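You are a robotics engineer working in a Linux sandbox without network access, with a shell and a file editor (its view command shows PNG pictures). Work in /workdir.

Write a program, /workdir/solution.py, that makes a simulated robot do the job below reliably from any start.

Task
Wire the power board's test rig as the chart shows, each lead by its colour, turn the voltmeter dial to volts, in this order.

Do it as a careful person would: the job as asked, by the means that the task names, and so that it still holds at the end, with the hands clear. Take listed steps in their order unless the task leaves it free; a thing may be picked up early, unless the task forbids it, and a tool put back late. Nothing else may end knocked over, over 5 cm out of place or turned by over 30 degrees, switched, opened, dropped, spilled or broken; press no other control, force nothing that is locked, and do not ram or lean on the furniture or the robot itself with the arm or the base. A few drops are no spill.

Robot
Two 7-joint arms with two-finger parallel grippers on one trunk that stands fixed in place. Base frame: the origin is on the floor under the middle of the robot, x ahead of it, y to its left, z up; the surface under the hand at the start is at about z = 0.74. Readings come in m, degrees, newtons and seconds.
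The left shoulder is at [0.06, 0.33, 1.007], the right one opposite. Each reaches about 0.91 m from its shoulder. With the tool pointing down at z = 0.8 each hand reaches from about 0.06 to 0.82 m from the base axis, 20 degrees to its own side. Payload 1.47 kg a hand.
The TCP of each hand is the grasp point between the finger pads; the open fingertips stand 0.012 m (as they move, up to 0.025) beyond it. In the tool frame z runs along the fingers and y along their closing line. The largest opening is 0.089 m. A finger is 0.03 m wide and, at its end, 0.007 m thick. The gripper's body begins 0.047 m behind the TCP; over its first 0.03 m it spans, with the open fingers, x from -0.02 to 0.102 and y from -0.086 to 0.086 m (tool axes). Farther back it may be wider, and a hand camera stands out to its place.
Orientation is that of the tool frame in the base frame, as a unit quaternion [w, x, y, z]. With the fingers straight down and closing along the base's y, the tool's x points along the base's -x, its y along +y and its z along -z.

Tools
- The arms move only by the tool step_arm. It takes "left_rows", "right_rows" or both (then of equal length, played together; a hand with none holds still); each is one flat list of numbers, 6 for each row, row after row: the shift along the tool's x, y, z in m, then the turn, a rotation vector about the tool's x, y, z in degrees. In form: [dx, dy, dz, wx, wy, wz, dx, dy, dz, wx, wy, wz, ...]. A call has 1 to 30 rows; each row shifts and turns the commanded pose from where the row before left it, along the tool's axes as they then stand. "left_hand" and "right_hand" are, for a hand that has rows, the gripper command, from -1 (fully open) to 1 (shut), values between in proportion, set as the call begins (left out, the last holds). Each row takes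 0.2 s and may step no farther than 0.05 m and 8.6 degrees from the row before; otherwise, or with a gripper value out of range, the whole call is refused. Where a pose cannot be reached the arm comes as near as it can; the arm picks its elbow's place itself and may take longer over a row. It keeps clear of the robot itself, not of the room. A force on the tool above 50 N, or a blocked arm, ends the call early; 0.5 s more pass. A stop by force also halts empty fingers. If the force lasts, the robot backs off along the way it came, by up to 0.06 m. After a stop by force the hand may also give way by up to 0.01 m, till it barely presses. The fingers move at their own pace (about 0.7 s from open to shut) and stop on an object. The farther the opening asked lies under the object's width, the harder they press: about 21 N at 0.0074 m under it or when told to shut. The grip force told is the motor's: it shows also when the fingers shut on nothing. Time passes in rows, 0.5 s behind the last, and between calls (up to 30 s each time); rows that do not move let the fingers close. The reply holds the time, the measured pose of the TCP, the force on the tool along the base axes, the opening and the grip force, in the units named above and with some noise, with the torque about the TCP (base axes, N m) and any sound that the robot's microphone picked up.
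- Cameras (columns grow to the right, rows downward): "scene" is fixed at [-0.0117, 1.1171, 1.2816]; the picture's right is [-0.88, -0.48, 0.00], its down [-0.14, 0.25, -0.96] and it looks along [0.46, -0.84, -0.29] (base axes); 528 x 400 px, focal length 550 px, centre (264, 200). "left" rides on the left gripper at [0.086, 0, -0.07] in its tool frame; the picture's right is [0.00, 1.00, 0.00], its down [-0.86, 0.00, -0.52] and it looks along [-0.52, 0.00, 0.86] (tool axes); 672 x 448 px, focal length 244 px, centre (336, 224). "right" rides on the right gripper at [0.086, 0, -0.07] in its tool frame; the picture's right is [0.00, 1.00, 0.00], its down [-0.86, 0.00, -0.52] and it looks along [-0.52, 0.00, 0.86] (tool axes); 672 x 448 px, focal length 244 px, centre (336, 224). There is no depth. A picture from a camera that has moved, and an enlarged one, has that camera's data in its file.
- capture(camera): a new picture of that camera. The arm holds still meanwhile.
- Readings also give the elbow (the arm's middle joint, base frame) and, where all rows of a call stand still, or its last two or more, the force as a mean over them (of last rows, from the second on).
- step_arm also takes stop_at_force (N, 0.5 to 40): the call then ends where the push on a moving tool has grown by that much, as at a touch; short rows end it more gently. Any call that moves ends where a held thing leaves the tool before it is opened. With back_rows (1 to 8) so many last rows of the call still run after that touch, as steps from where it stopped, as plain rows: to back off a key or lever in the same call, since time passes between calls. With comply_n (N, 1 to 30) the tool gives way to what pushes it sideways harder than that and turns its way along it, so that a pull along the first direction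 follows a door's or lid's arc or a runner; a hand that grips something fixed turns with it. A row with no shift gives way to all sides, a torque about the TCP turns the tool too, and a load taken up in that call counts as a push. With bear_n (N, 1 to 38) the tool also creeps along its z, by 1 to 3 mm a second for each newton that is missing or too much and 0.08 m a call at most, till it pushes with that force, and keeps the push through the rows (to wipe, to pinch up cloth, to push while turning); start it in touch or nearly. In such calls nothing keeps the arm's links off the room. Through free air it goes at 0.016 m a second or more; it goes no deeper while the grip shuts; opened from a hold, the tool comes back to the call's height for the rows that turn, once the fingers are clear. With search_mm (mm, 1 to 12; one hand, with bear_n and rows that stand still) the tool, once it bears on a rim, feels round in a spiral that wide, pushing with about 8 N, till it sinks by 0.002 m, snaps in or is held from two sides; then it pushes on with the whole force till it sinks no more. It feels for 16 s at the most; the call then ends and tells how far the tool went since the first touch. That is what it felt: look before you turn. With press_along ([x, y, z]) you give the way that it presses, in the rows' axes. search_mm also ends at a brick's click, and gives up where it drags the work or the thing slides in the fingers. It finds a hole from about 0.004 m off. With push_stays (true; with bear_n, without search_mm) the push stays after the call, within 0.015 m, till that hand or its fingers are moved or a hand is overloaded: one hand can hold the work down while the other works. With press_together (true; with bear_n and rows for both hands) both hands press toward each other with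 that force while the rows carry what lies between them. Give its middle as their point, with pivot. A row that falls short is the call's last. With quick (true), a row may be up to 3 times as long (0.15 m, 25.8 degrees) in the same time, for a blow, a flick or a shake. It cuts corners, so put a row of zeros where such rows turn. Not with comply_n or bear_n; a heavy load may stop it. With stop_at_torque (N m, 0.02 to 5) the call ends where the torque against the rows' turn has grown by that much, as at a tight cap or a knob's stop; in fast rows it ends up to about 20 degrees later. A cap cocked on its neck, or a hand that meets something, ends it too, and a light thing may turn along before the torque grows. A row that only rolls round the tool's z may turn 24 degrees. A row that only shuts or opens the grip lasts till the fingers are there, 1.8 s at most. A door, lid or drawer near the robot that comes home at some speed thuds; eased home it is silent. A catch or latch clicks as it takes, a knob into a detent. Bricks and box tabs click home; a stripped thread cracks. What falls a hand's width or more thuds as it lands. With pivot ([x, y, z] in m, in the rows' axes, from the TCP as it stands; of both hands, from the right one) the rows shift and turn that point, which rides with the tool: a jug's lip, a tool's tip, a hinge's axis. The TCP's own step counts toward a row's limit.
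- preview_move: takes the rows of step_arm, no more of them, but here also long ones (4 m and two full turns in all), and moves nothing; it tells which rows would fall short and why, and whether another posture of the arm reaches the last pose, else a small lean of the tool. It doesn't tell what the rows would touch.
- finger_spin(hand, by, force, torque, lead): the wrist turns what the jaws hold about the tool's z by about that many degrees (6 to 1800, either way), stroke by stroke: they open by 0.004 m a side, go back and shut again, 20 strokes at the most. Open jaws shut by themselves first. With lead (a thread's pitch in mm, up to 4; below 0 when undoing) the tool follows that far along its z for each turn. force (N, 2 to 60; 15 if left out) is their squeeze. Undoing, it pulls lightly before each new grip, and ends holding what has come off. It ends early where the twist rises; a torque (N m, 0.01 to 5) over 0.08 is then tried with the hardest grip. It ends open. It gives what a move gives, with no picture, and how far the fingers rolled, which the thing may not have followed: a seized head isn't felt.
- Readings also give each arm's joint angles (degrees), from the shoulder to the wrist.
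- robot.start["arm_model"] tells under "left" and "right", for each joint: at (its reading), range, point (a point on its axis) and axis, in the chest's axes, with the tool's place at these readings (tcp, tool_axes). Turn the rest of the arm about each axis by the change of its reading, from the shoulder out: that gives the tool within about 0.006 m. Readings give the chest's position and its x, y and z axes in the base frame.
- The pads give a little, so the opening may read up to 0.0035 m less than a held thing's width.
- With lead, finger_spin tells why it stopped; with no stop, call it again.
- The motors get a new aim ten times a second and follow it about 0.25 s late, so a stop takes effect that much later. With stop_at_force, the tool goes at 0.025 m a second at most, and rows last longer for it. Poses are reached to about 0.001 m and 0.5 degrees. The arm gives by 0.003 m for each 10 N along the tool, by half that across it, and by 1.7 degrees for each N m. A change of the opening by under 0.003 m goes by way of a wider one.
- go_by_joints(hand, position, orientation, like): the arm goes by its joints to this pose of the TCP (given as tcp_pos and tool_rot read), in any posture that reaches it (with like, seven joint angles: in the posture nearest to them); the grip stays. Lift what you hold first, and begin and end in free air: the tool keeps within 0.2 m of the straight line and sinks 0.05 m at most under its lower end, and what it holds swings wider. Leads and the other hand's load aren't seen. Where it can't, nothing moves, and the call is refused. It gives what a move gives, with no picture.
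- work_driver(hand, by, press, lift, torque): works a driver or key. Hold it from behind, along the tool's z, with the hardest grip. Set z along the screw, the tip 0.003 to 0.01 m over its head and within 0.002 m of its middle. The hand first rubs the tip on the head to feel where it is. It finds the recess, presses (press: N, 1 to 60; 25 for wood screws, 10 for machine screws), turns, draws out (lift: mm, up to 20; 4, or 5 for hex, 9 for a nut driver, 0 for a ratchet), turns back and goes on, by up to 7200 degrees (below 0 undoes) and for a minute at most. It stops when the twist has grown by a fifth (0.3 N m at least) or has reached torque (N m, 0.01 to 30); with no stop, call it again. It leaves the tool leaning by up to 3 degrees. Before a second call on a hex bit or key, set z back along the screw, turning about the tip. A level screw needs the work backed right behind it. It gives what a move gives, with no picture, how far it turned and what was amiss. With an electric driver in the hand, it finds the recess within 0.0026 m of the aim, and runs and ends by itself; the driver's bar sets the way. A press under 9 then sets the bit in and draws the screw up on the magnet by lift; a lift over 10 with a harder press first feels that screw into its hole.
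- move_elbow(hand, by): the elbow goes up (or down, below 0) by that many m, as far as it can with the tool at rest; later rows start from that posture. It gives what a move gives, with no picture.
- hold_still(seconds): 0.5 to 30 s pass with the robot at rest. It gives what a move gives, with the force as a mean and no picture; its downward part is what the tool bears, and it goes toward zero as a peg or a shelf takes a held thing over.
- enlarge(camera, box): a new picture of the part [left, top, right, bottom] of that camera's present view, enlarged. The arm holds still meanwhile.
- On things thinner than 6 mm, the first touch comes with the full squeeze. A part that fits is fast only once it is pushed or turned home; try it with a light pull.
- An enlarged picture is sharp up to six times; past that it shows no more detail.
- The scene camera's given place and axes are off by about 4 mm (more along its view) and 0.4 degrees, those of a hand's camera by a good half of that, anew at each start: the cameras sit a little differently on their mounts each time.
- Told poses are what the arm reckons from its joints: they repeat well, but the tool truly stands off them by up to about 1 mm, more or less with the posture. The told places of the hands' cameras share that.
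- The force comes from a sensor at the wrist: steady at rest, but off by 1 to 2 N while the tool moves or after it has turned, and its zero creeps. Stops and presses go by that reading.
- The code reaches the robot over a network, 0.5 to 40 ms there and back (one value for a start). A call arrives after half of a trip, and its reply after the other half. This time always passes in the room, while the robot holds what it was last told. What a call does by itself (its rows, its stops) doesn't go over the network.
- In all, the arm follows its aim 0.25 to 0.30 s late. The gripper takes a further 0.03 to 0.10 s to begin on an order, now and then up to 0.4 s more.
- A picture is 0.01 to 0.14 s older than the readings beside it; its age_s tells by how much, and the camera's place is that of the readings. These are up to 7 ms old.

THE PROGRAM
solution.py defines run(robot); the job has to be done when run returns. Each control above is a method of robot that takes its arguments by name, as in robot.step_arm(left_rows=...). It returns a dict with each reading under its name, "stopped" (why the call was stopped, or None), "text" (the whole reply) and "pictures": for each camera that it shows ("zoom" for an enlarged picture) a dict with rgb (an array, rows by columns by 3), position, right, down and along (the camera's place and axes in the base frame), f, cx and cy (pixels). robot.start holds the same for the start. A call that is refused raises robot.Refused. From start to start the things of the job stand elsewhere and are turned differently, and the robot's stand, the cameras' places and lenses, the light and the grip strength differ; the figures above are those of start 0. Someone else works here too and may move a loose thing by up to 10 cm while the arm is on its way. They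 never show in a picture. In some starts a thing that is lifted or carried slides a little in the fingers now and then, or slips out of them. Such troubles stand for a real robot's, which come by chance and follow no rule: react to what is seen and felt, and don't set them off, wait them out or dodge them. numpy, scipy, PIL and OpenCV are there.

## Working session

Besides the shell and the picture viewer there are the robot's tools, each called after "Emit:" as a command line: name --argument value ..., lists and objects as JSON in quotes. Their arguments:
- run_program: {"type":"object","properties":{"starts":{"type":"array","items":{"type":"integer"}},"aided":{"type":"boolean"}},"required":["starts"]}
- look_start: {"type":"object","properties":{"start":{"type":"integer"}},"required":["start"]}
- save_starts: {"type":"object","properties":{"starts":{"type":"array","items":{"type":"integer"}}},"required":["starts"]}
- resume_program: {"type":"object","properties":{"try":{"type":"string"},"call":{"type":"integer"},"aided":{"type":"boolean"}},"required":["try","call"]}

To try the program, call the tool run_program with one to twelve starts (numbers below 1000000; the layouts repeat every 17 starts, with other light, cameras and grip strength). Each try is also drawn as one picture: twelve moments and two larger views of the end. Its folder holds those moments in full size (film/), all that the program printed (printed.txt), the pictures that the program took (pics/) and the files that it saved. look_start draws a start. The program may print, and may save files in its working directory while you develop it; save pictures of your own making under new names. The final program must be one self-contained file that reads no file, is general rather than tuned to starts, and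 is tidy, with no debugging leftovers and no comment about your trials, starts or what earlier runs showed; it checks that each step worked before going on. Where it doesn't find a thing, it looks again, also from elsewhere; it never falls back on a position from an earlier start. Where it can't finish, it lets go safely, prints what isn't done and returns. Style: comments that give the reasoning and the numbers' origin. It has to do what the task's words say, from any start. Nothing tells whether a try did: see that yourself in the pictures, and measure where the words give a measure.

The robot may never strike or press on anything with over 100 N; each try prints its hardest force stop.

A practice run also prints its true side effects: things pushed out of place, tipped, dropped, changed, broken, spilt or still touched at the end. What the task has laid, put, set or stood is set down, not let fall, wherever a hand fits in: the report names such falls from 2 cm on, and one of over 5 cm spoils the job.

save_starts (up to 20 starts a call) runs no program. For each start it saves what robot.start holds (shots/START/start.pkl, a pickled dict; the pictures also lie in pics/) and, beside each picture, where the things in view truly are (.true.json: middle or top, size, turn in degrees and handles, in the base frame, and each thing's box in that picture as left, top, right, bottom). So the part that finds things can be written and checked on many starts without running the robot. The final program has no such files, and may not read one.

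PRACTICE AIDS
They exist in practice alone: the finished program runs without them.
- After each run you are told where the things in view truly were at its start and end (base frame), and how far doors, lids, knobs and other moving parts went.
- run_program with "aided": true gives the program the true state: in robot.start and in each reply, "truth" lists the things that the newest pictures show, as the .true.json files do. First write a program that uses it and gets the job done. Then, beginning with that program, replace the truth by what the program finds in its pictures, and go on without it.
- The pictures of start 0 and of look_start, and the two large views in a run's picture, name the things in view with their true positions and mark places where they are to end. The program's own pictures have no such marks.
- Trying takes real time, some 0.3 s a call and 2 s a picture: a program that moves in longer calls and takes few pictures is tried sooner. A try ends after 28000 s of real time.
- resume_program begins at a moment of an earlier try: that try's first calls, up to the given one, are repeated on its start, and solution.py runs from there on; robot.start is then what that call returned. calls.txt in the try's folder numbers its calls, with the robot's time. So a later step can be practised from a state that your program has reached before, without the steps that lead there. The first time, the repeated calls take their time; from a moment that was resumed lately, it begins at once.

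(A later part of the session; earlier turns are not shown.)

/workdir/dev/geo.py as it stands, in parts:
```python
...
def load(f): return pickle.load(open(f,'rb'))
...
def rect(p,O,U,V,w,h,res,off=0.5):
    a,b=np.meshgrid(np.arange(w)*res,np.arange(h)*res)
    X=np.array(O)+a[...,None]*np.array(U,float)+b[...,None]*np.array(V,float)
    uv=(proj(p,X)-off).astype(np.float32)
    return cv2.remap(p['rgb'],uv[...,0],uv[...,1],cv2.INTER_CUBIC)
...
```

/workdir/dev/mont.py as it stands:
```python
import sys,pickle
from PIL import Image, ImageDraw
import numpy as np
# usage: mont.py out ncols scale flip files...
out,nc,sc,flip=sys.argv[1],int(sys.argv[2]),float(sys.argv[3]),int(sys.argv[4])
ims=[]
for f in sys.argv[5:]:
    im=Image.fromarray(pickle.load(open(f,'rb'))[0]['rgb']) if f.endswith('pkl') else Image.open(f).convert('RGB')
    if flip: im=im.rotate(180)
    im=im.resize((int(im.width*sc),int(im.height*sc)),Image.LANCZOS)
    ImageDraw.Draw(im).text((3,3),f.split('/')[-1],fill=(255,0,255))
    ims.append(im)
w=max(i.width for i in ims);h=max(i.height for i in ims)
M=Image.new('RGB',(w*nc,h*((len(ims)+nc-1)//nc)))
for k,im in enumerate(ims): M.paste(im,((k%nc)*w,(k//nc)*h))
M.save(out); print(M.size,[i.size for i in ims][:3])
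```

```bash
cd /workdir; cat > dev/short.sed <<'E'
s/the force on the tool//; s/the commanded pose is now the measured one/CM/; s/changed by as much as was asked.*got/TOUCH/; s/(left hand): //; s/(right hand): //; s/(the readings are from after the stop)//
E
sed -f dev/short.sed runs/007_start0/log.txt | tail -n +11 | cut -c1-170 | grep -v "0\.555 "; grep -h "fall\|stopp" runs/007*/log.txt | cut -c1-250 | head;  cd runs/007_start15; python ../../dev/mont.py ../../pics/v.png 3 0.9 1 Al.pkl Brz.pkl Kl.pkl Klz.pkl Sl.pkl Srz.pkl
```

```text
mv l cmd [0.535 0.376 0.9  ] err [ 0.6 -0.6  0.2] [-0.1  0.2 -0.3] F [0.0, -0.1, 0.5] op 0.0116 0.0 t 12.9 
mv l cmd [0.581  0.376  0.8025] err [-13.7  -0.1  -0.1] [ 0.   0.  -0.1] F [0.2, 0.2, 0.0] op 0.0116 0.0 t 16.2 ["stopped in row 9  TOUCH"]
mv l cmd [0.581  0.324  0.8025] err [-13.7   0.5   0.9] [ 0.   0.  -0.1] F [-0.9, -0.1, 0.4] op 0.0116 0.0 t 20.2 ["stopped in row 9  TOUCH"]
mv l cmd [0.581  0.324  0.8025] err [-7.5 -0.8 -0.7] [-0.1 -0.1  0.3] F [-1.7, -0.3, 0.5] op 0.0116 0.0 t 24.6 ["stopped in row 12  TOUCH"]
mv l cmd [0.4 0.4 1. ] err [1.1 0.2 0.6] [0. 0. 0.] F [-0.1, 0.1, -0.3] op 0.0116 0.0 t 27.3 
mv r cmd [ 0.625 -0.285  0.99 ] err [-0.1 -0.4  0.3] [0.  0.  0.1] F [0.0, -0.1, -0.1] op 0.0255 0.2 t 29.5 
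mv r cmd [ 0.6268 -0.285   0.9033] err [-0.  -0.4  1.4] [0.2 0.3 0.1] F [0.4, -0.1, 0.0] op 0.0255 0.0 t 30.8 
mv r cmd [ 0.632  -0.285   0.8737] err [-0.2 -0.3  0.7] [0.1 0.3 0.2] F [-0.1, 0.3, -0.1] op 0.0255 0.0 t 32.6 
mv r cmd [ 0.632  -0.285   0.8737] err [-0.4 -0.4  0.7] [-0.   0.3  0.2] F [-2.2, -0.5, 0.8] op 0.0116 13.1 t 33.9 
mv r cmd [ 0.632  -0.285   0.8737] err [-0.4 -0.4  0.6] [-0.2  0.1  0.1] F [0.0, -0.3, 0.0] op 0.0119 13.2 t 34.9 
[-0.12, 0.04, 0.03]
mv r cmd [ 0.632  -0.285   0.8737] err [-0.2 -0.3  0.4] [-0.5  0.2 -0. ] F [0.6, 0.4, -0.1] op 0.0119 13.4 t 35.8 
[-0.16, 0.12, 0.0]
mv r cmd [ 0.632  -0.285   0.8737] err [-0.4 -0.3 -0.1] [-0.2  0.1  0.3] F [0.8, 0.4, 0.1] op 0.0122 12.3 t 37.3 
[-0.13, 0.11, -0.01]
mv r cmd [ 0.632  -0.285   0.8737] err [-0.3 -0.1 -0.4] [-0.4  0.3  0.2] F [1.4, 0.3, 0.0] op 0.0122 13.2 t 38.2 
[-0.06, 0.14, 0.02]
mv r cmd [ 0.632  -0.285   0.8737] err [-0.  -0.4 -0.8] [0.  0.4 0.1] F [1.3, 0.6, -1.7] op 0.0122 13.0 t 39.9 
[-0.09, 0.11, -0.02]
mv r cmd [ 0.632  -0.285   0.8737] err [-0.  -0.3 -0.9] [-0.2  0.1  0.1] F [1.0, 0.7, -2.9] op 0.0122 13.7 t 40.9 ['heard: click']
[-0.12, 0.17, 0.02]
mv r cmd [ 0.632  -0.285   0.8737] err [-0.  -0.4 -0. ] [-0.2  0.1  0.1] F [-0.1, 0.1, 0.0] op 0.0184 0.1 t 42.6 
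mv r cmd [ 0.6268 -0.285   0.9033] err [-0.4 -0.1  0.4] [-0.2  0.1  0.1] F [0.0, 0.1, 0.1] op 0.0184 0.0 t 44.3 
mv r cmd [ 0.625 -0.285  0.99 ] err [-0.7  0.   0.3] [ 0.1 -0.1  0.1] F [-0.4, 0.0, -0.2] op 0.0184 0.1 t 47.7 
mv l cmd [0.581  0.376  0.8025] err [-13.7  -0.1  -0.1] [ 0.   0.  -0.1] F [0.2, 0.2, 0.0] op 0.0116 0.0 t 16.2 ["stopped in row 9 (left hand): the force on the tool changed by as much as was asked; the commanded pose now lies on the row's line, as f
mv l cmd [0.581  0.324  0.8025] err [-13.7   0.5   0.9] [ 0.   0.  -0.1] F [-0.9, -0.1, 0.4] op 0.0116 0.0 t 20.2 ["stopped in row 9 (left hand): the force on the tool changed by as much as was asked; the commanded pose now lies on the row's line, as
mv l cmd [0.581  0.324  0.8025] err [-7.5 -0.8 -0.7] [-0.1 -0.1  0.3] F [-1.7, -0.3, 0.5] op 0.0116 0.0 t 24.6 ["stopped in row 12 (left hand): the force on the tool changed by as much as was asked; the commanded pose now lies on the row's line, as f
(1812, 806) [(604, 403), (604, 403), (604, 403)]
```

View /workdir/pics/v.png

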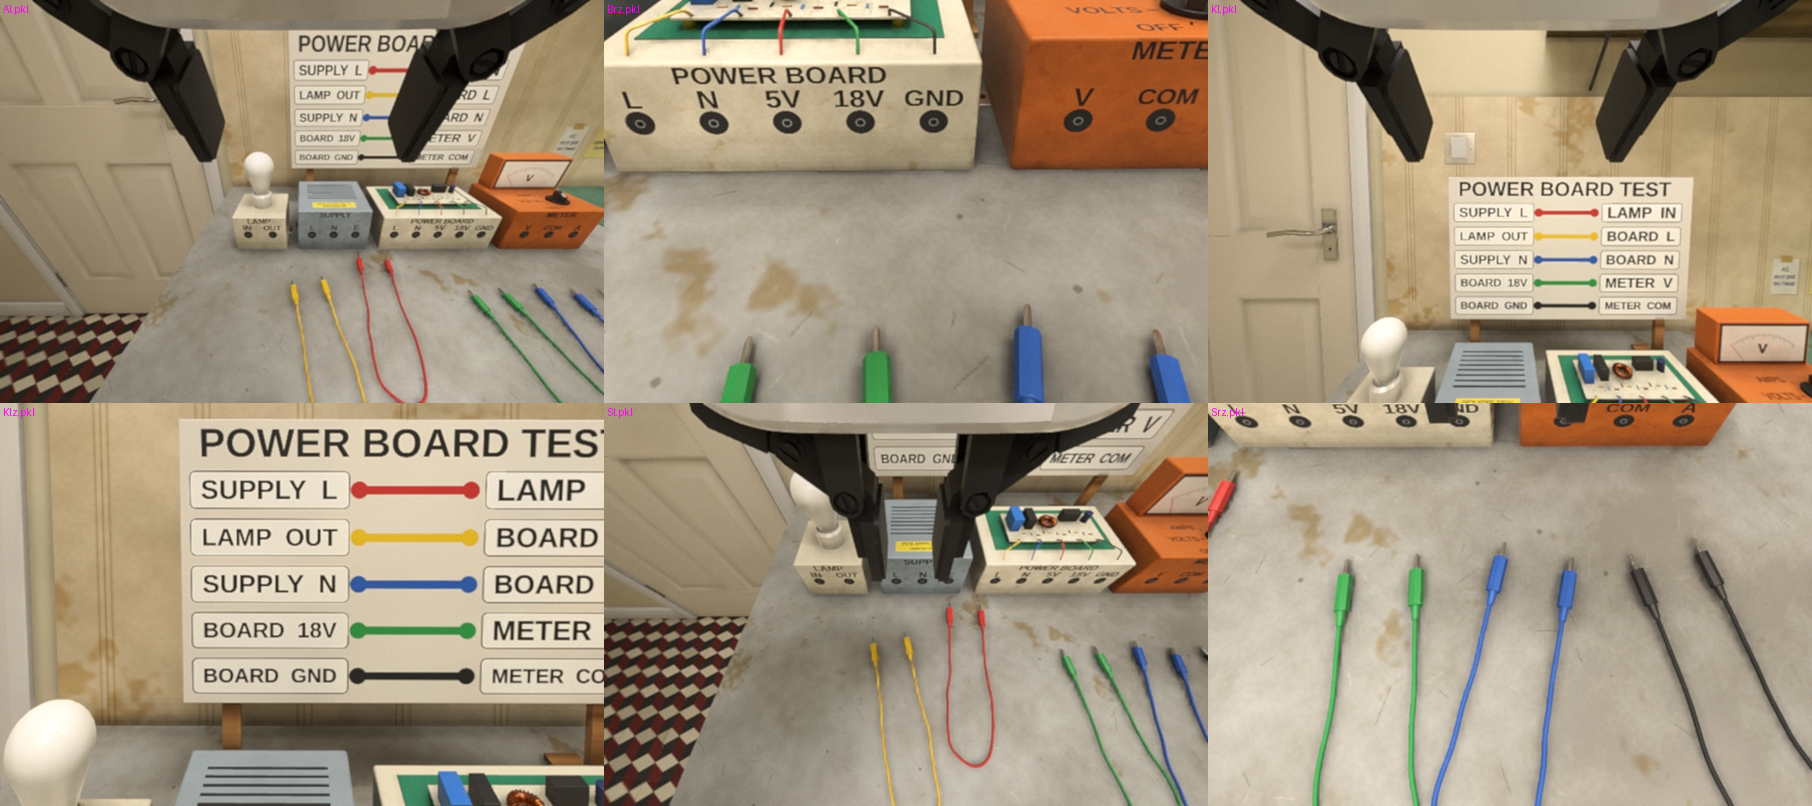

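```bash
cd /workdir && ls -la . dev runs && cat dev/base.py dev/geo.py dev/mont.py dev/t1.py && ls runs/007_start0 runs/006_start1 | head -150
```

```text
.:
total 36
drwxr-xr-x  7 agent agent 4096 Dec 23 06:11 .
drwxr-xr-x 22 root  root  4096 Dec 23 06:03 ..
drwxr-xr-x  2 agent agent 4096 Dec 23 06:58 dev
drwxr-xr-x  2 agent agent 4096 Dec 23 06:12 pics
drwxr-xr-x 19 agent agent 4096 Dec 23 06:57 runs
drwxr-xr-x 19 agent agent 4096 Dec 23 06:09 shots
-rw-r--r--  1 agent agent 4804 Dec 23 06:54 solution.py
drwxr-xr-x  3 agent agent 4096 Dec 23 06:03 start0

dev:
total 36
drwxr-xr-x 2 agent agent 4096 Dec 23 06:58 .
drwxr-xr-x 7 agent agent 4096 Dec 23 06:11 ..
-rw-r--r-- 1 agent agent 3033 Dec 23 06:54 base.py
-rw-r--r-- 1 agent agent 1050 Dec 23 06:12 geo.py
-rw-r--r-- 1 agent agent  751 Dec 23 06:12 mont.py
-rw-r--r-- 1 agent agent  206 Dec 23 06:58 short.sed
-rw-r--r-- 1 agent agent 1281 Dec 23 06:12 t1.py
-rw-r--r-- 1 agent agent 1006 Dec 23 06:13 t2.py
-rw-r--r-- 1 agent agent 1236 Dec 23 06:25 t3.py

runs:
total 76
drwxr-xr-x 19 agent agent 4096 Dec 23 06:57 .
drwxr-xr-x  7 agent agent 4096 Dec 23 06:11 ..
drwxr-xr-x  4 agent agent 4096 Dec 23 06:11 002_start0
drwxr-xr-x  4 agent agent 4096 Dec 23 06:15 003_start0
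drwxr-xr-x  4 agent agent 4096 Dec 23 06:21 004_start0
drwxr-xr-x  4 agent agent 4096 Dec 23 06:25 005_start10
drwxr-xr-x  4 agent agent 4096 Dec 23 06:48 006_start1
drwxr-xr-x  4 agent agent 4096 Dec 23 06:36 006_start16
drwxr-xr-x  4 agent agent 4096 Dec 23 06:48 006_start5
drwxr-xr-x  4 agent agent 4096 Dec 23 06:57 007_start0
drwxr-xr-x  4 agent agent 4096 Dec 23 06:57 007_start10
drwxr-xr-x  4 agent agent 4096 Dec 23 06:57 007_start11
drwxr-xr-x  4 agent agent 4096 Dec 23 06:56 007_start13
drwxr-xr-x  4 agent agent 4096 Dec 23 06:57 007_start15
drwxr-xr-x  4 agent agent 4096 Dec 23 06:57 007_start2
drwxr-xr-x  4 agent agent 4096 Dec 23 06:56 007_start3
drwxr-xr-x  4 agent agent 4096 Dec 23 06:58 007_start5
drwxr-xr-x  4 agent agent 4096 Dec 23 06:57 007_start6
drwxr-xr-x  4 agent agent 4096 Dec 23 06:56 007_start8
import numpy as np, cv2, pickle, time
from scipy.spatial.transform import Rotation as Rot
def q2R(q): return Rot.from_quat([q[1],q[2],q[3],q[0]]).as_matrix()
def R2q(R):
    q=Rot.from_matrix(R).as_quat(); return [q[3],q[0],q[1],q[2]]
DOWN=np.diag([-1.,1,-1])
def G(w): return 1-2*w/0.0887
def toolR(yaw=0,lean=0):
    return Rot.from_euler('z',yaw,degrees=True).as_matrix()@Rot.from_euler('y',-lean,degrees=True).as_matrix()@DOWN
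LOG=open('log.txt','w')
def log(*a): print(*a,file=LOG,flush=True)
class Bot:
    def __init__(s,robot):
        s.r=robot; s.last=robot.start; s.cmd={h:s.pose(h) for h in ('left','right')}
    def pose(s,h): return np.array(s.last[h+'_tcp_pos']),q2R(s.last[h+'_tool_rot'])
    def rows(s,p0,R0,p1,R1,step=0.04,astep=8):
        rv=Rot.from_matrix(R0.T@R1).as_rotvec()
        n=int(max(1,np.ceil(np.linalg.norm(p1-p0)/step),np.ceil(np.degrees(np.linalg.norm(rv))/astep)))
        out=[];R=R0
        for i in range(n):
            out.append(list(R.T@(p1-p0)/n)+list(np.degrees(rv)/n)); R=R@Rot.from_rotvec(rv/n).as_matrix()
        return out
    def rep(s,h,tag=''):
        p,R=s.pose(h); pc,Rc=s.cmd[h]
        extra=[l for l in s.last['text'].split('\n') if not l.startswith(('time','left_','right_','chest','left j','right j','stops so'))]
        log(tag,h[0],'cmd',np.round(pc,4),'err',np.round((p-pc)*1000,1),np.round(np.degrees(Rot.from_matrix(R@Rc.T).as_rotvec()),1),'F',s.last[h+'_contact_force'],'op',s.last[h+'_opening'],s.last[h+'_gripper_force'],'t',s.last['time'],extra or '')
    def move(s,h,p=None,R=None,grip=None,step=0.04,still=0,**kw):
        p0,R0=s.cmd[h]
        if R is None: R=R0
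        p=p0 if p is None else np.array(p,float)
        rows=s.rows(p0,R0,p,R,step)+[[0]*6]*still
        while rows:
            a={h+'_rows':[float(x) for r in rows[:30] for x in r]}; rows=rows[30:]
            if grip is not None: a[h+'_hand']=grip
            s.last=s.r.step_arm(**a,**kw)
            if s.last['stopped']: break
        s.cmd[h]=(p,R); s.rep(h,'mv')
        if s.last['stopped'] or 'bear_n' in kw: s.cmd[h]=s.pose(h)
        return s.last
    def hold(s,h,t):
        s.last=s.r.hold_still(seconds=t); s.rep(h,'hold')
    def snap(s,cam,name,box=None):
        r=s.r.capture(camera=cam) if box is None else s.r.enlarge(camera=cam,box=box)
        pic=r['pictures']['zoom' if box is not None else cam]
        d={k:v for k,v in r.items() if k!='pictures'}
        pickle.dump((dict(pic),d),open(name+'.pkl','wb'))
        s.truth=r.get('truth')
        return pic
    def both(s,tl,tr,grip=None,still=2):
        rr={h:s.rows(*s.cmd[h],np.array(t[0],float),t[1]) for h,t in (('left',tl),('right',tr))}
        n=max(len(r) for r in rr.values())+still
        a={h+'_rows':[float(x) for r in (rr[h]+[[0]*6]*n)[:n] for x in r] for h in rr}
        if grip is not None: a.update(left_hand=grip,right_hand=grip)
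        s.last=s.r.step_arm(**a)
        s.cmd={'left':(np.array(tl[0],float),tl[1]),'right':(np.array(tr[0],float),tr[1])}
        s.rep('left');s.rep('right')
import numpy as np, cv2, pickle
def load(f): return pickle.load(open(f,'rb'))
def proj(p,X):
    d=np.asarray(X,float)-np.array(p['position']); z=d@np.array(p['along'])
    return np.stack([p['cx']+p['f']*(d@np.array(p['right']))/z,p['cy']+p['f']*(d@np.array(p['down']))/z],-1)
def ray(p,uv):
    uv=np.asarray(uv,float)
    d=np.array(p['along'])+((uv[...,0]-p['cx'])/p['f'])[...,None]*np.array(p['right'])+((uv[...,1]-p['cy'])/p['f'])[...,None]*np.array(p['down'])
    return d/np.linalg.norm(d,axis=-1,keepdims=True)
def rect(p,O,U,V,w,h,res,off=0.5):
    a,b=np.meshgrid(np.arange(w)*res,np.arange(h)*res)
    X=np.array(O)+a[...,None]*np.array(U,float)+b[...,None]*np.array(V,float)
    uv=(proj(p,X)-off).astype(np.float32)
    return cv2.remap(p['rgb'],uv[...,0],uv[...,1],cv2.INTER_CUBIC)
def tri(ps,uvs):
    A=np.zeros((3,3));b=np.zeros(3)
    for p,uv in zip(ps,uvs):
        d=ray(p,uv);M=np.eye(3)-np.outer(d,d);A+=M;b+=M@np.array(p['position'])
    X=np.linalg.solve(A,b)
    return X,[np.round(proj(p,X)-uv,1) for p,uv in zip(ps,uvs)]
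import sys,pickle
from PIL import Image, ImageDraw
import numpy as np
# usage: mont.py out ncols scale flip files...
out,nc,sc,flip=sys.argv[1],int(sys.argv[2]),float(sys.argv[3]),int(sys.argv[4])
ims=[]
for f in sys.argv[5:]:
    im=Image.fromarray(pickle.load(open(f,'rb'))[0]['rgb']) if f.endswith('pkl') else Image.open(f).convert('RGB')
    if flip: im=im.rotate(180)
    im=im.resize((int(im.width*sc),int(im.height*sc)),Image.LANCZOS)
    ImageDraw.Draw(im).text((3,3),f.split('/')[-1],fill=(255,0,255))
    ims.append(im)
w=max(i.width for i in ims);h=max(i.height for i in ims)
M=Image.new('RGB',(w*nc,h*((len(ims)+nc-1)//nc)))
for k,im in enumerate(ims): M.paste(im,((k%nc)*w,(k//nc)*h))
M.save(out); print(M.size,[i.size for i in ims][:3])
import sys; sys.path.insert(0,'dev')
from geo import *
from PIL import Image
R='runs/002_start0/'
P={n:load(R+n+'.pkl')[0] for n in ['a0','a1','a2','a3','p0','d0','az0','az2','az3','pz0']}
obs=[]
for n in ['a0','a1','a2','a3','p0','az0','az2','az3']:
    p=P[n]; x0=0.6
    im=rect(p,[x0,0.45,0.81],[0,-1,0],[0,0,-1],1800,120,0.0005)
    g=im.astype(np.float32).max(2)
    yy,xx=np.mgrid[-22:23,-22:23]; r=np.hypot(xx,yy)
    T=np.clip(r-18+0.5,0,1).astype(np.float32)
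    m=cv2.matchTemplate(g,T,cv2.TM_CCOEFF_NORMED)
    mx=cv2.dilate(m,np.ones((21,21)))
    for v,u in zip(*np.nonzero((m==mx)&(m>0.75))):
        if 0<u<m.shape[1]-1 and 0<v<m.shape[0]-1:
            du=0.5*(m[v,u-1]-m[v,u+1])/(m[v,u-1]+m[v,u+1]-2*m[v,u]); dv=0.5*(m[v-1,u]-m[v+1,u])/(m[v-1,u]+m[v+1,u]-2*m[v,u])
            X=np.array([x0,0.45-(u+du+22)*0.0005,0.81-(v+dv+22)*0.0005])
            obs.append((X[1],n,X,proj(p,X),m[v,u]))
obs.sort(key=lambda o:-o[0])
grp=[]
for o in obs:
    if grp and abs(grp[-1][0][0]-o[0])<0.015: grp[-1].append(o)
    else: grp.append([o])
for g in grp:
    print([(o[1],np.round(o[2][1:],4).tolist()) for o in g])
    if len(set(o[1][-1]+o[1][0] for o in g))>1:
        X,r=tri([P[o[1]] for o in g],[o[3] for o in g]); print('     ',np.round(X,4),[x.tolist() for x in r])
runs/006_start1:
calls.txt
d0.pkl
d1.pkl
film
film.png
h01.pkl
h02.pkl
h03.pkl
h04.pkl
h05.pkl
h08.pkl
h09.pkl
h10.pkl
h11.pkl
h12.pkl
h13.pkl
h14.pkl
h15.pkl
h16.pkl
h17.pkl
i01.pkl
i02.pkl
i03.pkl
i04.pkl
i05.pkl
i08.pkl
i09.pkl
i10.pkl
i11.pkl
i12.pkl
i13.pkl
i14.pkl
i15.pkl
i16.pkl
i17.pkl
l01.pkl
l02.pkl
l03.pkl
l04.pkl
l05.pkl
l08.pkl
l09.pkl
l10.pkl
l11.pkl
l12.pkl
l13.pkl
l14.pkl
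l15.pkl
l16.pkl
l17.pkl
pics
printed.txt
s01.pkl
s02.pkl
s03.pkl
s04.pkl
s05.pkl
s06.pkl
s07.pkl
s08.pkl
s09.pkl
s10.pkl
s11.pkl
s12.pkl
s13.pkl
s14.pkl
s15.pkl
s16.pkl
s17.pkl
s18.pkl
s19.pkl
solution.py

runs/007_start0:
Al.pkl
Ar.pkl
Bl.pkl
Blz.pkl
Br.pkl
Brz.pkl
Cl.pkl
Clz.pkl
Cr.pkl
Crz.pkl
Kl.pkl
Klz.pkl
Kr.pkl
Krz.pkl
Sl.pkl
Slz.pkl
Sr.pkl
Srz.pkl
calls.txt
d0.pkl
d1.pkl
film
film.png
log.txt
pics
printed.txt
solution.py
```

```bash
cd /workdir && cat solution.py && ls dev/*.py && cat shots/0/pics/000_left.true.json | head -c 2500
```

```text
import numpy as np, cv2, pickle, time
from scipy.spatial.transform import Rotation as Rot
def q2R(q): return Rot.from_quat([q[1],q[2],q[3],q[0]]).as_matrix()
def R2q(R):
    q=Rot.from_matrix(R).as_quat(); return [q[3],q[0],q[1],q[2]]
DOWN=np.diag([-1.,1,-1])
def G(w): return 1-2*w/0.0887
def toolR(yaw=0,lean=0):
    return Rot.from_euler('z',yaw,degrees=True).as_matrix()@Rot.from_euler('y',-lean,degrees=True).as_matrix()@DOWN
LOG=open('log.txt','w')
def log(*a): print(*a,file=LOG,flush=True)
class Bot:
    def __init__(s,robot):
        s.r=robot; s.last=robot.start; s.cmd={h:s.pose(h) for h in ('left','right')}
    def pose(s,h): return np.array(s.last[h+'_tcp_pos']),q2R(s.last[h+'_tool_rot'])
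    def rows(s,p0,R0,p1,R1,step=0.04,astep=8):
        rv=Rot.from_matrix(R0.T@R1).as_rotvec()
        n=int(max(1,np.ceil(np.linalg.norm(p1-p0)/step),np.ceil(np.degrees(np.linalg.norm(rv))/astep)))
        out=[];R=R0
        for i in range(n):
            out.append(list(R.T@(p1-p0)/n)+list(np.degrees(rv)/n)); R=R@Rot.from_rotvec(rv/n).as_matrix()
        return out
    def rep(s,h,tag=''):
        p,R=s.pose(h); pc,Rc=s.cmd[h]
        extra=[l for l in s.last['text'].split('\n') if not l.startswith(('time','left_','right_','chest','left j','right j','stops so'))]
        log(tag,h[0],'cmd',np.round(pc,4),'err',np.round((p-pc)*1000,1),np.round(np.degrees(Rot.from_matrix(R@Rc.T).as_rotvec()),1),'F',s.last[h+'_contact_force'],'op',s.last[h+'_opening'],s.last[h+'_gripper_force'],'t',s.last['time'],extra or '')
    def move(s,h,p=None,R=None,grip=None,step=0.04,still=0,**kw):
        p0,R0=s.cmd[h]
        if R is None: R=R0
        p=p0 if p is None else np.array(p,float)
        rows=s.rows(p0,R0,p,R,step)+[[0]*6]*still
        while rows:
            a={h+'_rows':[float(x) for r in rows[:30] for x in r]}; rows=rows[30:]
            if grip is not None: a[h+'_hand']=grip
            s.last=s.r.step_arm(**a,**kw)
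            if s.last['stopped']: break
        s.cmd[h]=(p,R); s.rep(h,'mv')
        if s.last['stopped'] or 'bear_n' in kw: s.cmd[h]=s.pose(h)
        return s.last
    def hold(s,h,t):
        s.last=s.r.hold_still(seconds=t); s.rep(h,'hold')
    def snap(s,cam,name,box=None):
        r=s.r.capture(camera=cam) if box is None else s.r.enlarge(camera=cam,box=box)
        pic=r['pictures']['zoom' if box is not None else cam]
        d={k:v for k,v in r.items() if k!='pictures'}
        pickle.dump((dict(pic),d),open(name+'.pkl','wb'))
        s.truth=r.get('truth')
        return pic
    def both(s,tl,tr,grip=None,still=2):
        rr={h:s.rows(*s.cmd[h],np.array(t[0],float),t[1]) for h,t in (('left',tl),('right',tr))}
        n=max(len(r) for r in rr.values())+still
        a={h+'_rows':[float(x) for r in (rr[h]+[[0]*6]*n)[:n] for x in r] for h in rr}
        if grip is not None: a.update(left_hand=grip,right_hand=grip)
        s.last=s.r.step_arm(**a)
        s.cmd={'left':(np.array(tl[0],float),tl[1]),'right':(np.array(tr[0],float),tr[1])}
        s.rep('left');s.rep('right')
def run(robot):
    b=Bot(robot)
    dial=[t for t in robot.start['truth'] if 'dial' in t['name']][0]['centre']
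    face=dial[0]-0.04; mid=dial[1]+0.317
    def pair(x,y0,dy,z,lean,name,box=None,grip=None):
        b.both(([x,y0+dy,z],toolR(0,lean)),([x,y0-dy,z],toolR(0,lean)),grip)
        for h in('left','right'):
            b.snap(h,name+h[0])
            if box: b.snap(h,name+h[0]+'z',box)
    pair(0.33,0,0.16,1.05,30,'A')
    pair(face-0.12,mid,0.13,0.93,30,'B',[168,36,504,260])
    pair(face-0.12,mid,0.29,0.93,30,'C',[168,36,504,260])
    pair(face-0.15,mid,0.13,1.17,55,'K',[168,36,504,260])
    pair(face-0.15,mid,0.19,1.02,0,'S',[168,36,504,260],G(0.026))
    if robot.start['left_tcp_pos'][0]==0.374:
        h='left'; b.move(h,[face-0.06,dial[1]+0.661,0.9],toolR(0),grip=G(0.012))
        for y,lean in [(0.661,0),(0.609,0),(0.609,3)]:
            b.move(h,[face-0.04,dial[1]+y,0.8025],toolR(0,lean)); b.move(h,[face-0.014,dial[1]+y,0.8025],step=0.002,stop_at_force=4); b.move(h,[face-0.04,dial[1]+y,0.8025])
        b.move(h,[0.4,0.4,1.0])
    if abs(dial[1]+0.285)<0.01:
        h='right'; D=np.array(dial)
        def RD(yaw,lean=10): return Rot.from_euler('y',-lean,degrees=True).as_matrix()@toolR(yaw)
        b.move(h,[D[0]-0.01,D[1],0.99],toolR(0),still=2); b.snap(h,'d0',[224,100,448,249])
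        P=np.array([D[0],D[1],0.857])-0.017*RD(0)[:,2]
        b.move(h,P-0.03*RD(0)[:,2],RD(-30))
        b.move(h,P,RD(-30),step=0.005,stop_at_force=5)
        b.move(h,grip=G(0.007))
        for y in range(-40,-91,-10): b.move(h,None,RD(y),stop_at_force=10); log(b.last[h+'_wrist_torque'])
        b.move(h,grip=G(0.018)); b.move(h,P-0.03*RD(0)[:,2],stop_at_force=5);  b.move(h,[D[0]-0.01,D[1],0.99],toolR(0),still=2); b.snap(h,'d1',[224,100,448,249])
dev/base.py
dev/geo.py
dev/mont.py
dev/t1.py
dev/t2.py
dev/t3.py
{"time_s": 0.0, "things": [{"name": "red test lead", "centre": [0.413, 0.193, 0.743], "corners": [[0.329, 0.189, 0.742], [0.511, 0.149, 0.746], [0.52, 0.204, 0.746], [0.341, 0.229, 0.742]], "top_z": 0.746, "box": [351, 99, 403, 203]}, {"name": "red test plug", "centre": [0.544, 0.2, 0.746], "size": [0.012, 0.012, 0.052], "yaw": 81.0, "tilt": 90, "foot_top_z": [0.74, 0.752], "box": [371, 202, 379, 223]}, {"name": "red test plug", "centre": [0.535, 0.145, 0.746], "size": [0.012, 0.012, 0.052], "yaw": 81.0, "tilt": 90, "foot_top_z": [0.74, 0.752], "box": [346, 199, 354, 220]}, {"name": "yellow test lead", "centre": [0.39, 0.316, 0.743], "corners": [[0.304, 0.314, 0.742], [0.486, 0.269, 0.746], [0.496, 0.324, 0.746], [0.309, 0.352, 0.742]], "top_z": 0.746, "box": [410, 83, 478, 193]}, {"name": "yellow test plug", "centre": [0.52, 0.319, 0.746], "size": [0.012, 0.012, 0.052], "yaw": 79.0, "tilt": 90, "foot_top_z": [0.74, 0.752], "box": [427, 192, 438, 214]}, {"name": "yellow test plug", "centre": [0.509, 0.264, 0.746], "size": [0.012, 0.012, 0.052], "yaw": 79.0, "tilt": 90, "foot_top_z": [0.74, 0.752], "box": [402, 187, 412, 210]}, {"name": "blue test lead", "centre": [0.37, -0.143, 0.743], "corners": [[0.284, -0.159, 0.742], [0.472, -0.173, 0.746], [0.475, -0.118,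 0.746], [0.287, -0.121, 0.742]], "top_z": 0.746, "box": [165, 67, 221, 182]}, {"name": "blue test plug", "centre": [0.499, -0.117, 0.746], "size": [0.012, 0.012, 0.052], "yaw": 93.0, "tilt": 90, "foot_top_z": [0.74, 0.752], "box": [219, 182, 229, 205]}, {"name": "blue test plug", "centre": [0.496, -0.173, 0.746], "size": [0.012, 0.012, 0.052], "yaw": 90.0, "tilt": 90, "foot_top_z": [0.74, 0.752], "box": [192, 180, 202, 204]}, {"name": "green test lead", "centre": [0.331, -0.107, 0.744], "corners": [[0.254, -0.136, 0.742], [0.273, -0.172, 0.744], [0.415, -0.052, 0.746], [0.412, -0.037, 0.746]], "top_z": 0.747, "box": [156, 47, 255, 153]}, {"name": "green test plug", "centre": [0.432, -0.024, 0.746], "size": [0.012, 0.012, 0.052], "yaw": 124.0, "tilt": 90, "foot_top_z": [0.739, 0.753], "box": [254, 150, 273, 173]}, {"name": "green test plug", "centre": [0.434, -0.038, 0.746], "size": [0.012, 0.012, 0.052], "yaw": 128.0, "tilt": 90, "foot_top_z": [0.739, 0.753], "box": [246, 152, 267, 174]}, {"name": "black test lead", "centre": [0.404, -0.258, 0.743], "corners": [[0.325, -0.234, 0.742], [0.477, -0.337, 0.746], [0.507, -0.289, 0.746], [0.346, -0.195, 0.742]], "top_z": 0.746, "box": [112, 98, 164, 197]},
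```

```bash
cd /workdir && python dev/mont.py /tmp/a.png 2 1 1 runs/007_start0/Al.pkl runs/007_start0/Ar.pkl runs/007_start0/Bl.pkl runs/007_start0/Br.pkl runs/007_start0/Slz.pkl runs/007_start0/Srz.pkl
```

```text
(1344, 1344) [(672, 448), (672, 448), (672, 448)]
```

View /tmp/a.png

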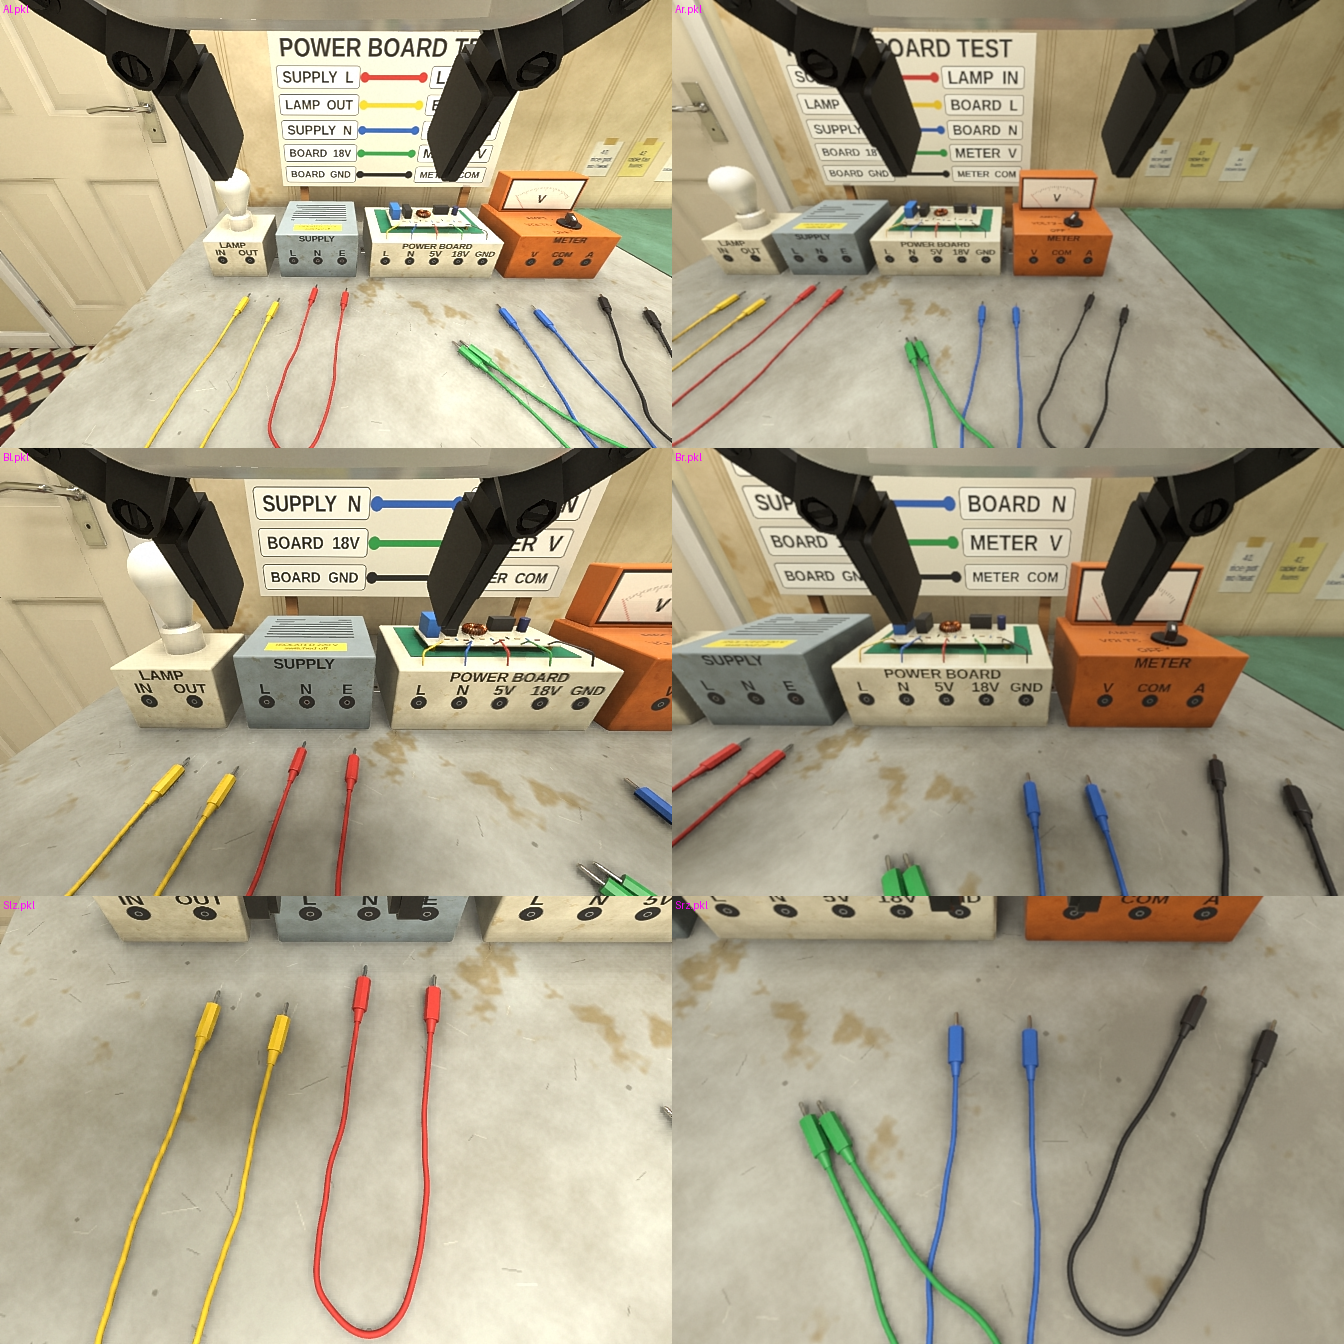

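```bash
cd /workdir && cat > dev/lay.py <<'E'
import sys; sys.path.insert(0,'dev')
from geo import *
import json
from PIL import Image, ImageDraw
ims=[]
for s in range(17):
    st=pickle.load(open(f'shots/{s}/start.pkl','rb'))
    tr={}
    for c in ('left','right','scene'):
        for t in json.load(open(f'shots/{s}/pics/000_{c}.true.json'))['things']:
            tr[(t['name'],tuple(t['centre']))]=t
    dial=[t for t in tr.values() if 'dial' in t['name']][0]['centre']
    face=dial[0]-.04; mid=dial[1]+.317
    O=[face+0.02,mid+0.45,0.744]
    a=rect(st['pictures']['left'],O,[0,-1,0],[-1,0,0],450,200,0.002)
    b=rect(st['pictures']['right'],O,[0,-1,0],[-1,0,0],450,200,0.002)
    k=int((mid+0.45+0.0)/0.002)
    a[:,k:]=b[:,k:]
    im=Image.fromarray(a); d=ImageDraw.Draw(im); d.text((3,185),f'{s} face {face:.3f} mid {mid:.3f}',fill=(255,0,255))
    for off in [.661,.609,.526,.480,.352,.306,.214,.168,.076,.024]:
        u=(mid+0.45-dial[1]-off)/0.002; d.ellipse([u-3,7,u+3,13],fill={.661:'red',.609:'yellow',.526:'red',.480:'blue',.352:'yellow',.306:'blue',.214:'green',.168:'black',.076:'green',.024:'black'}[off],outline='white')
    ims.append(im)
M=Image.new('RGB',(450*3,200*6))
for k,im in enumerate(ims): M.paste(im,((k%3)*450,(k//3)*200))
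M.save('/tmp/a.png')
E
python dev/lay.py
```

```text
(no output)
```

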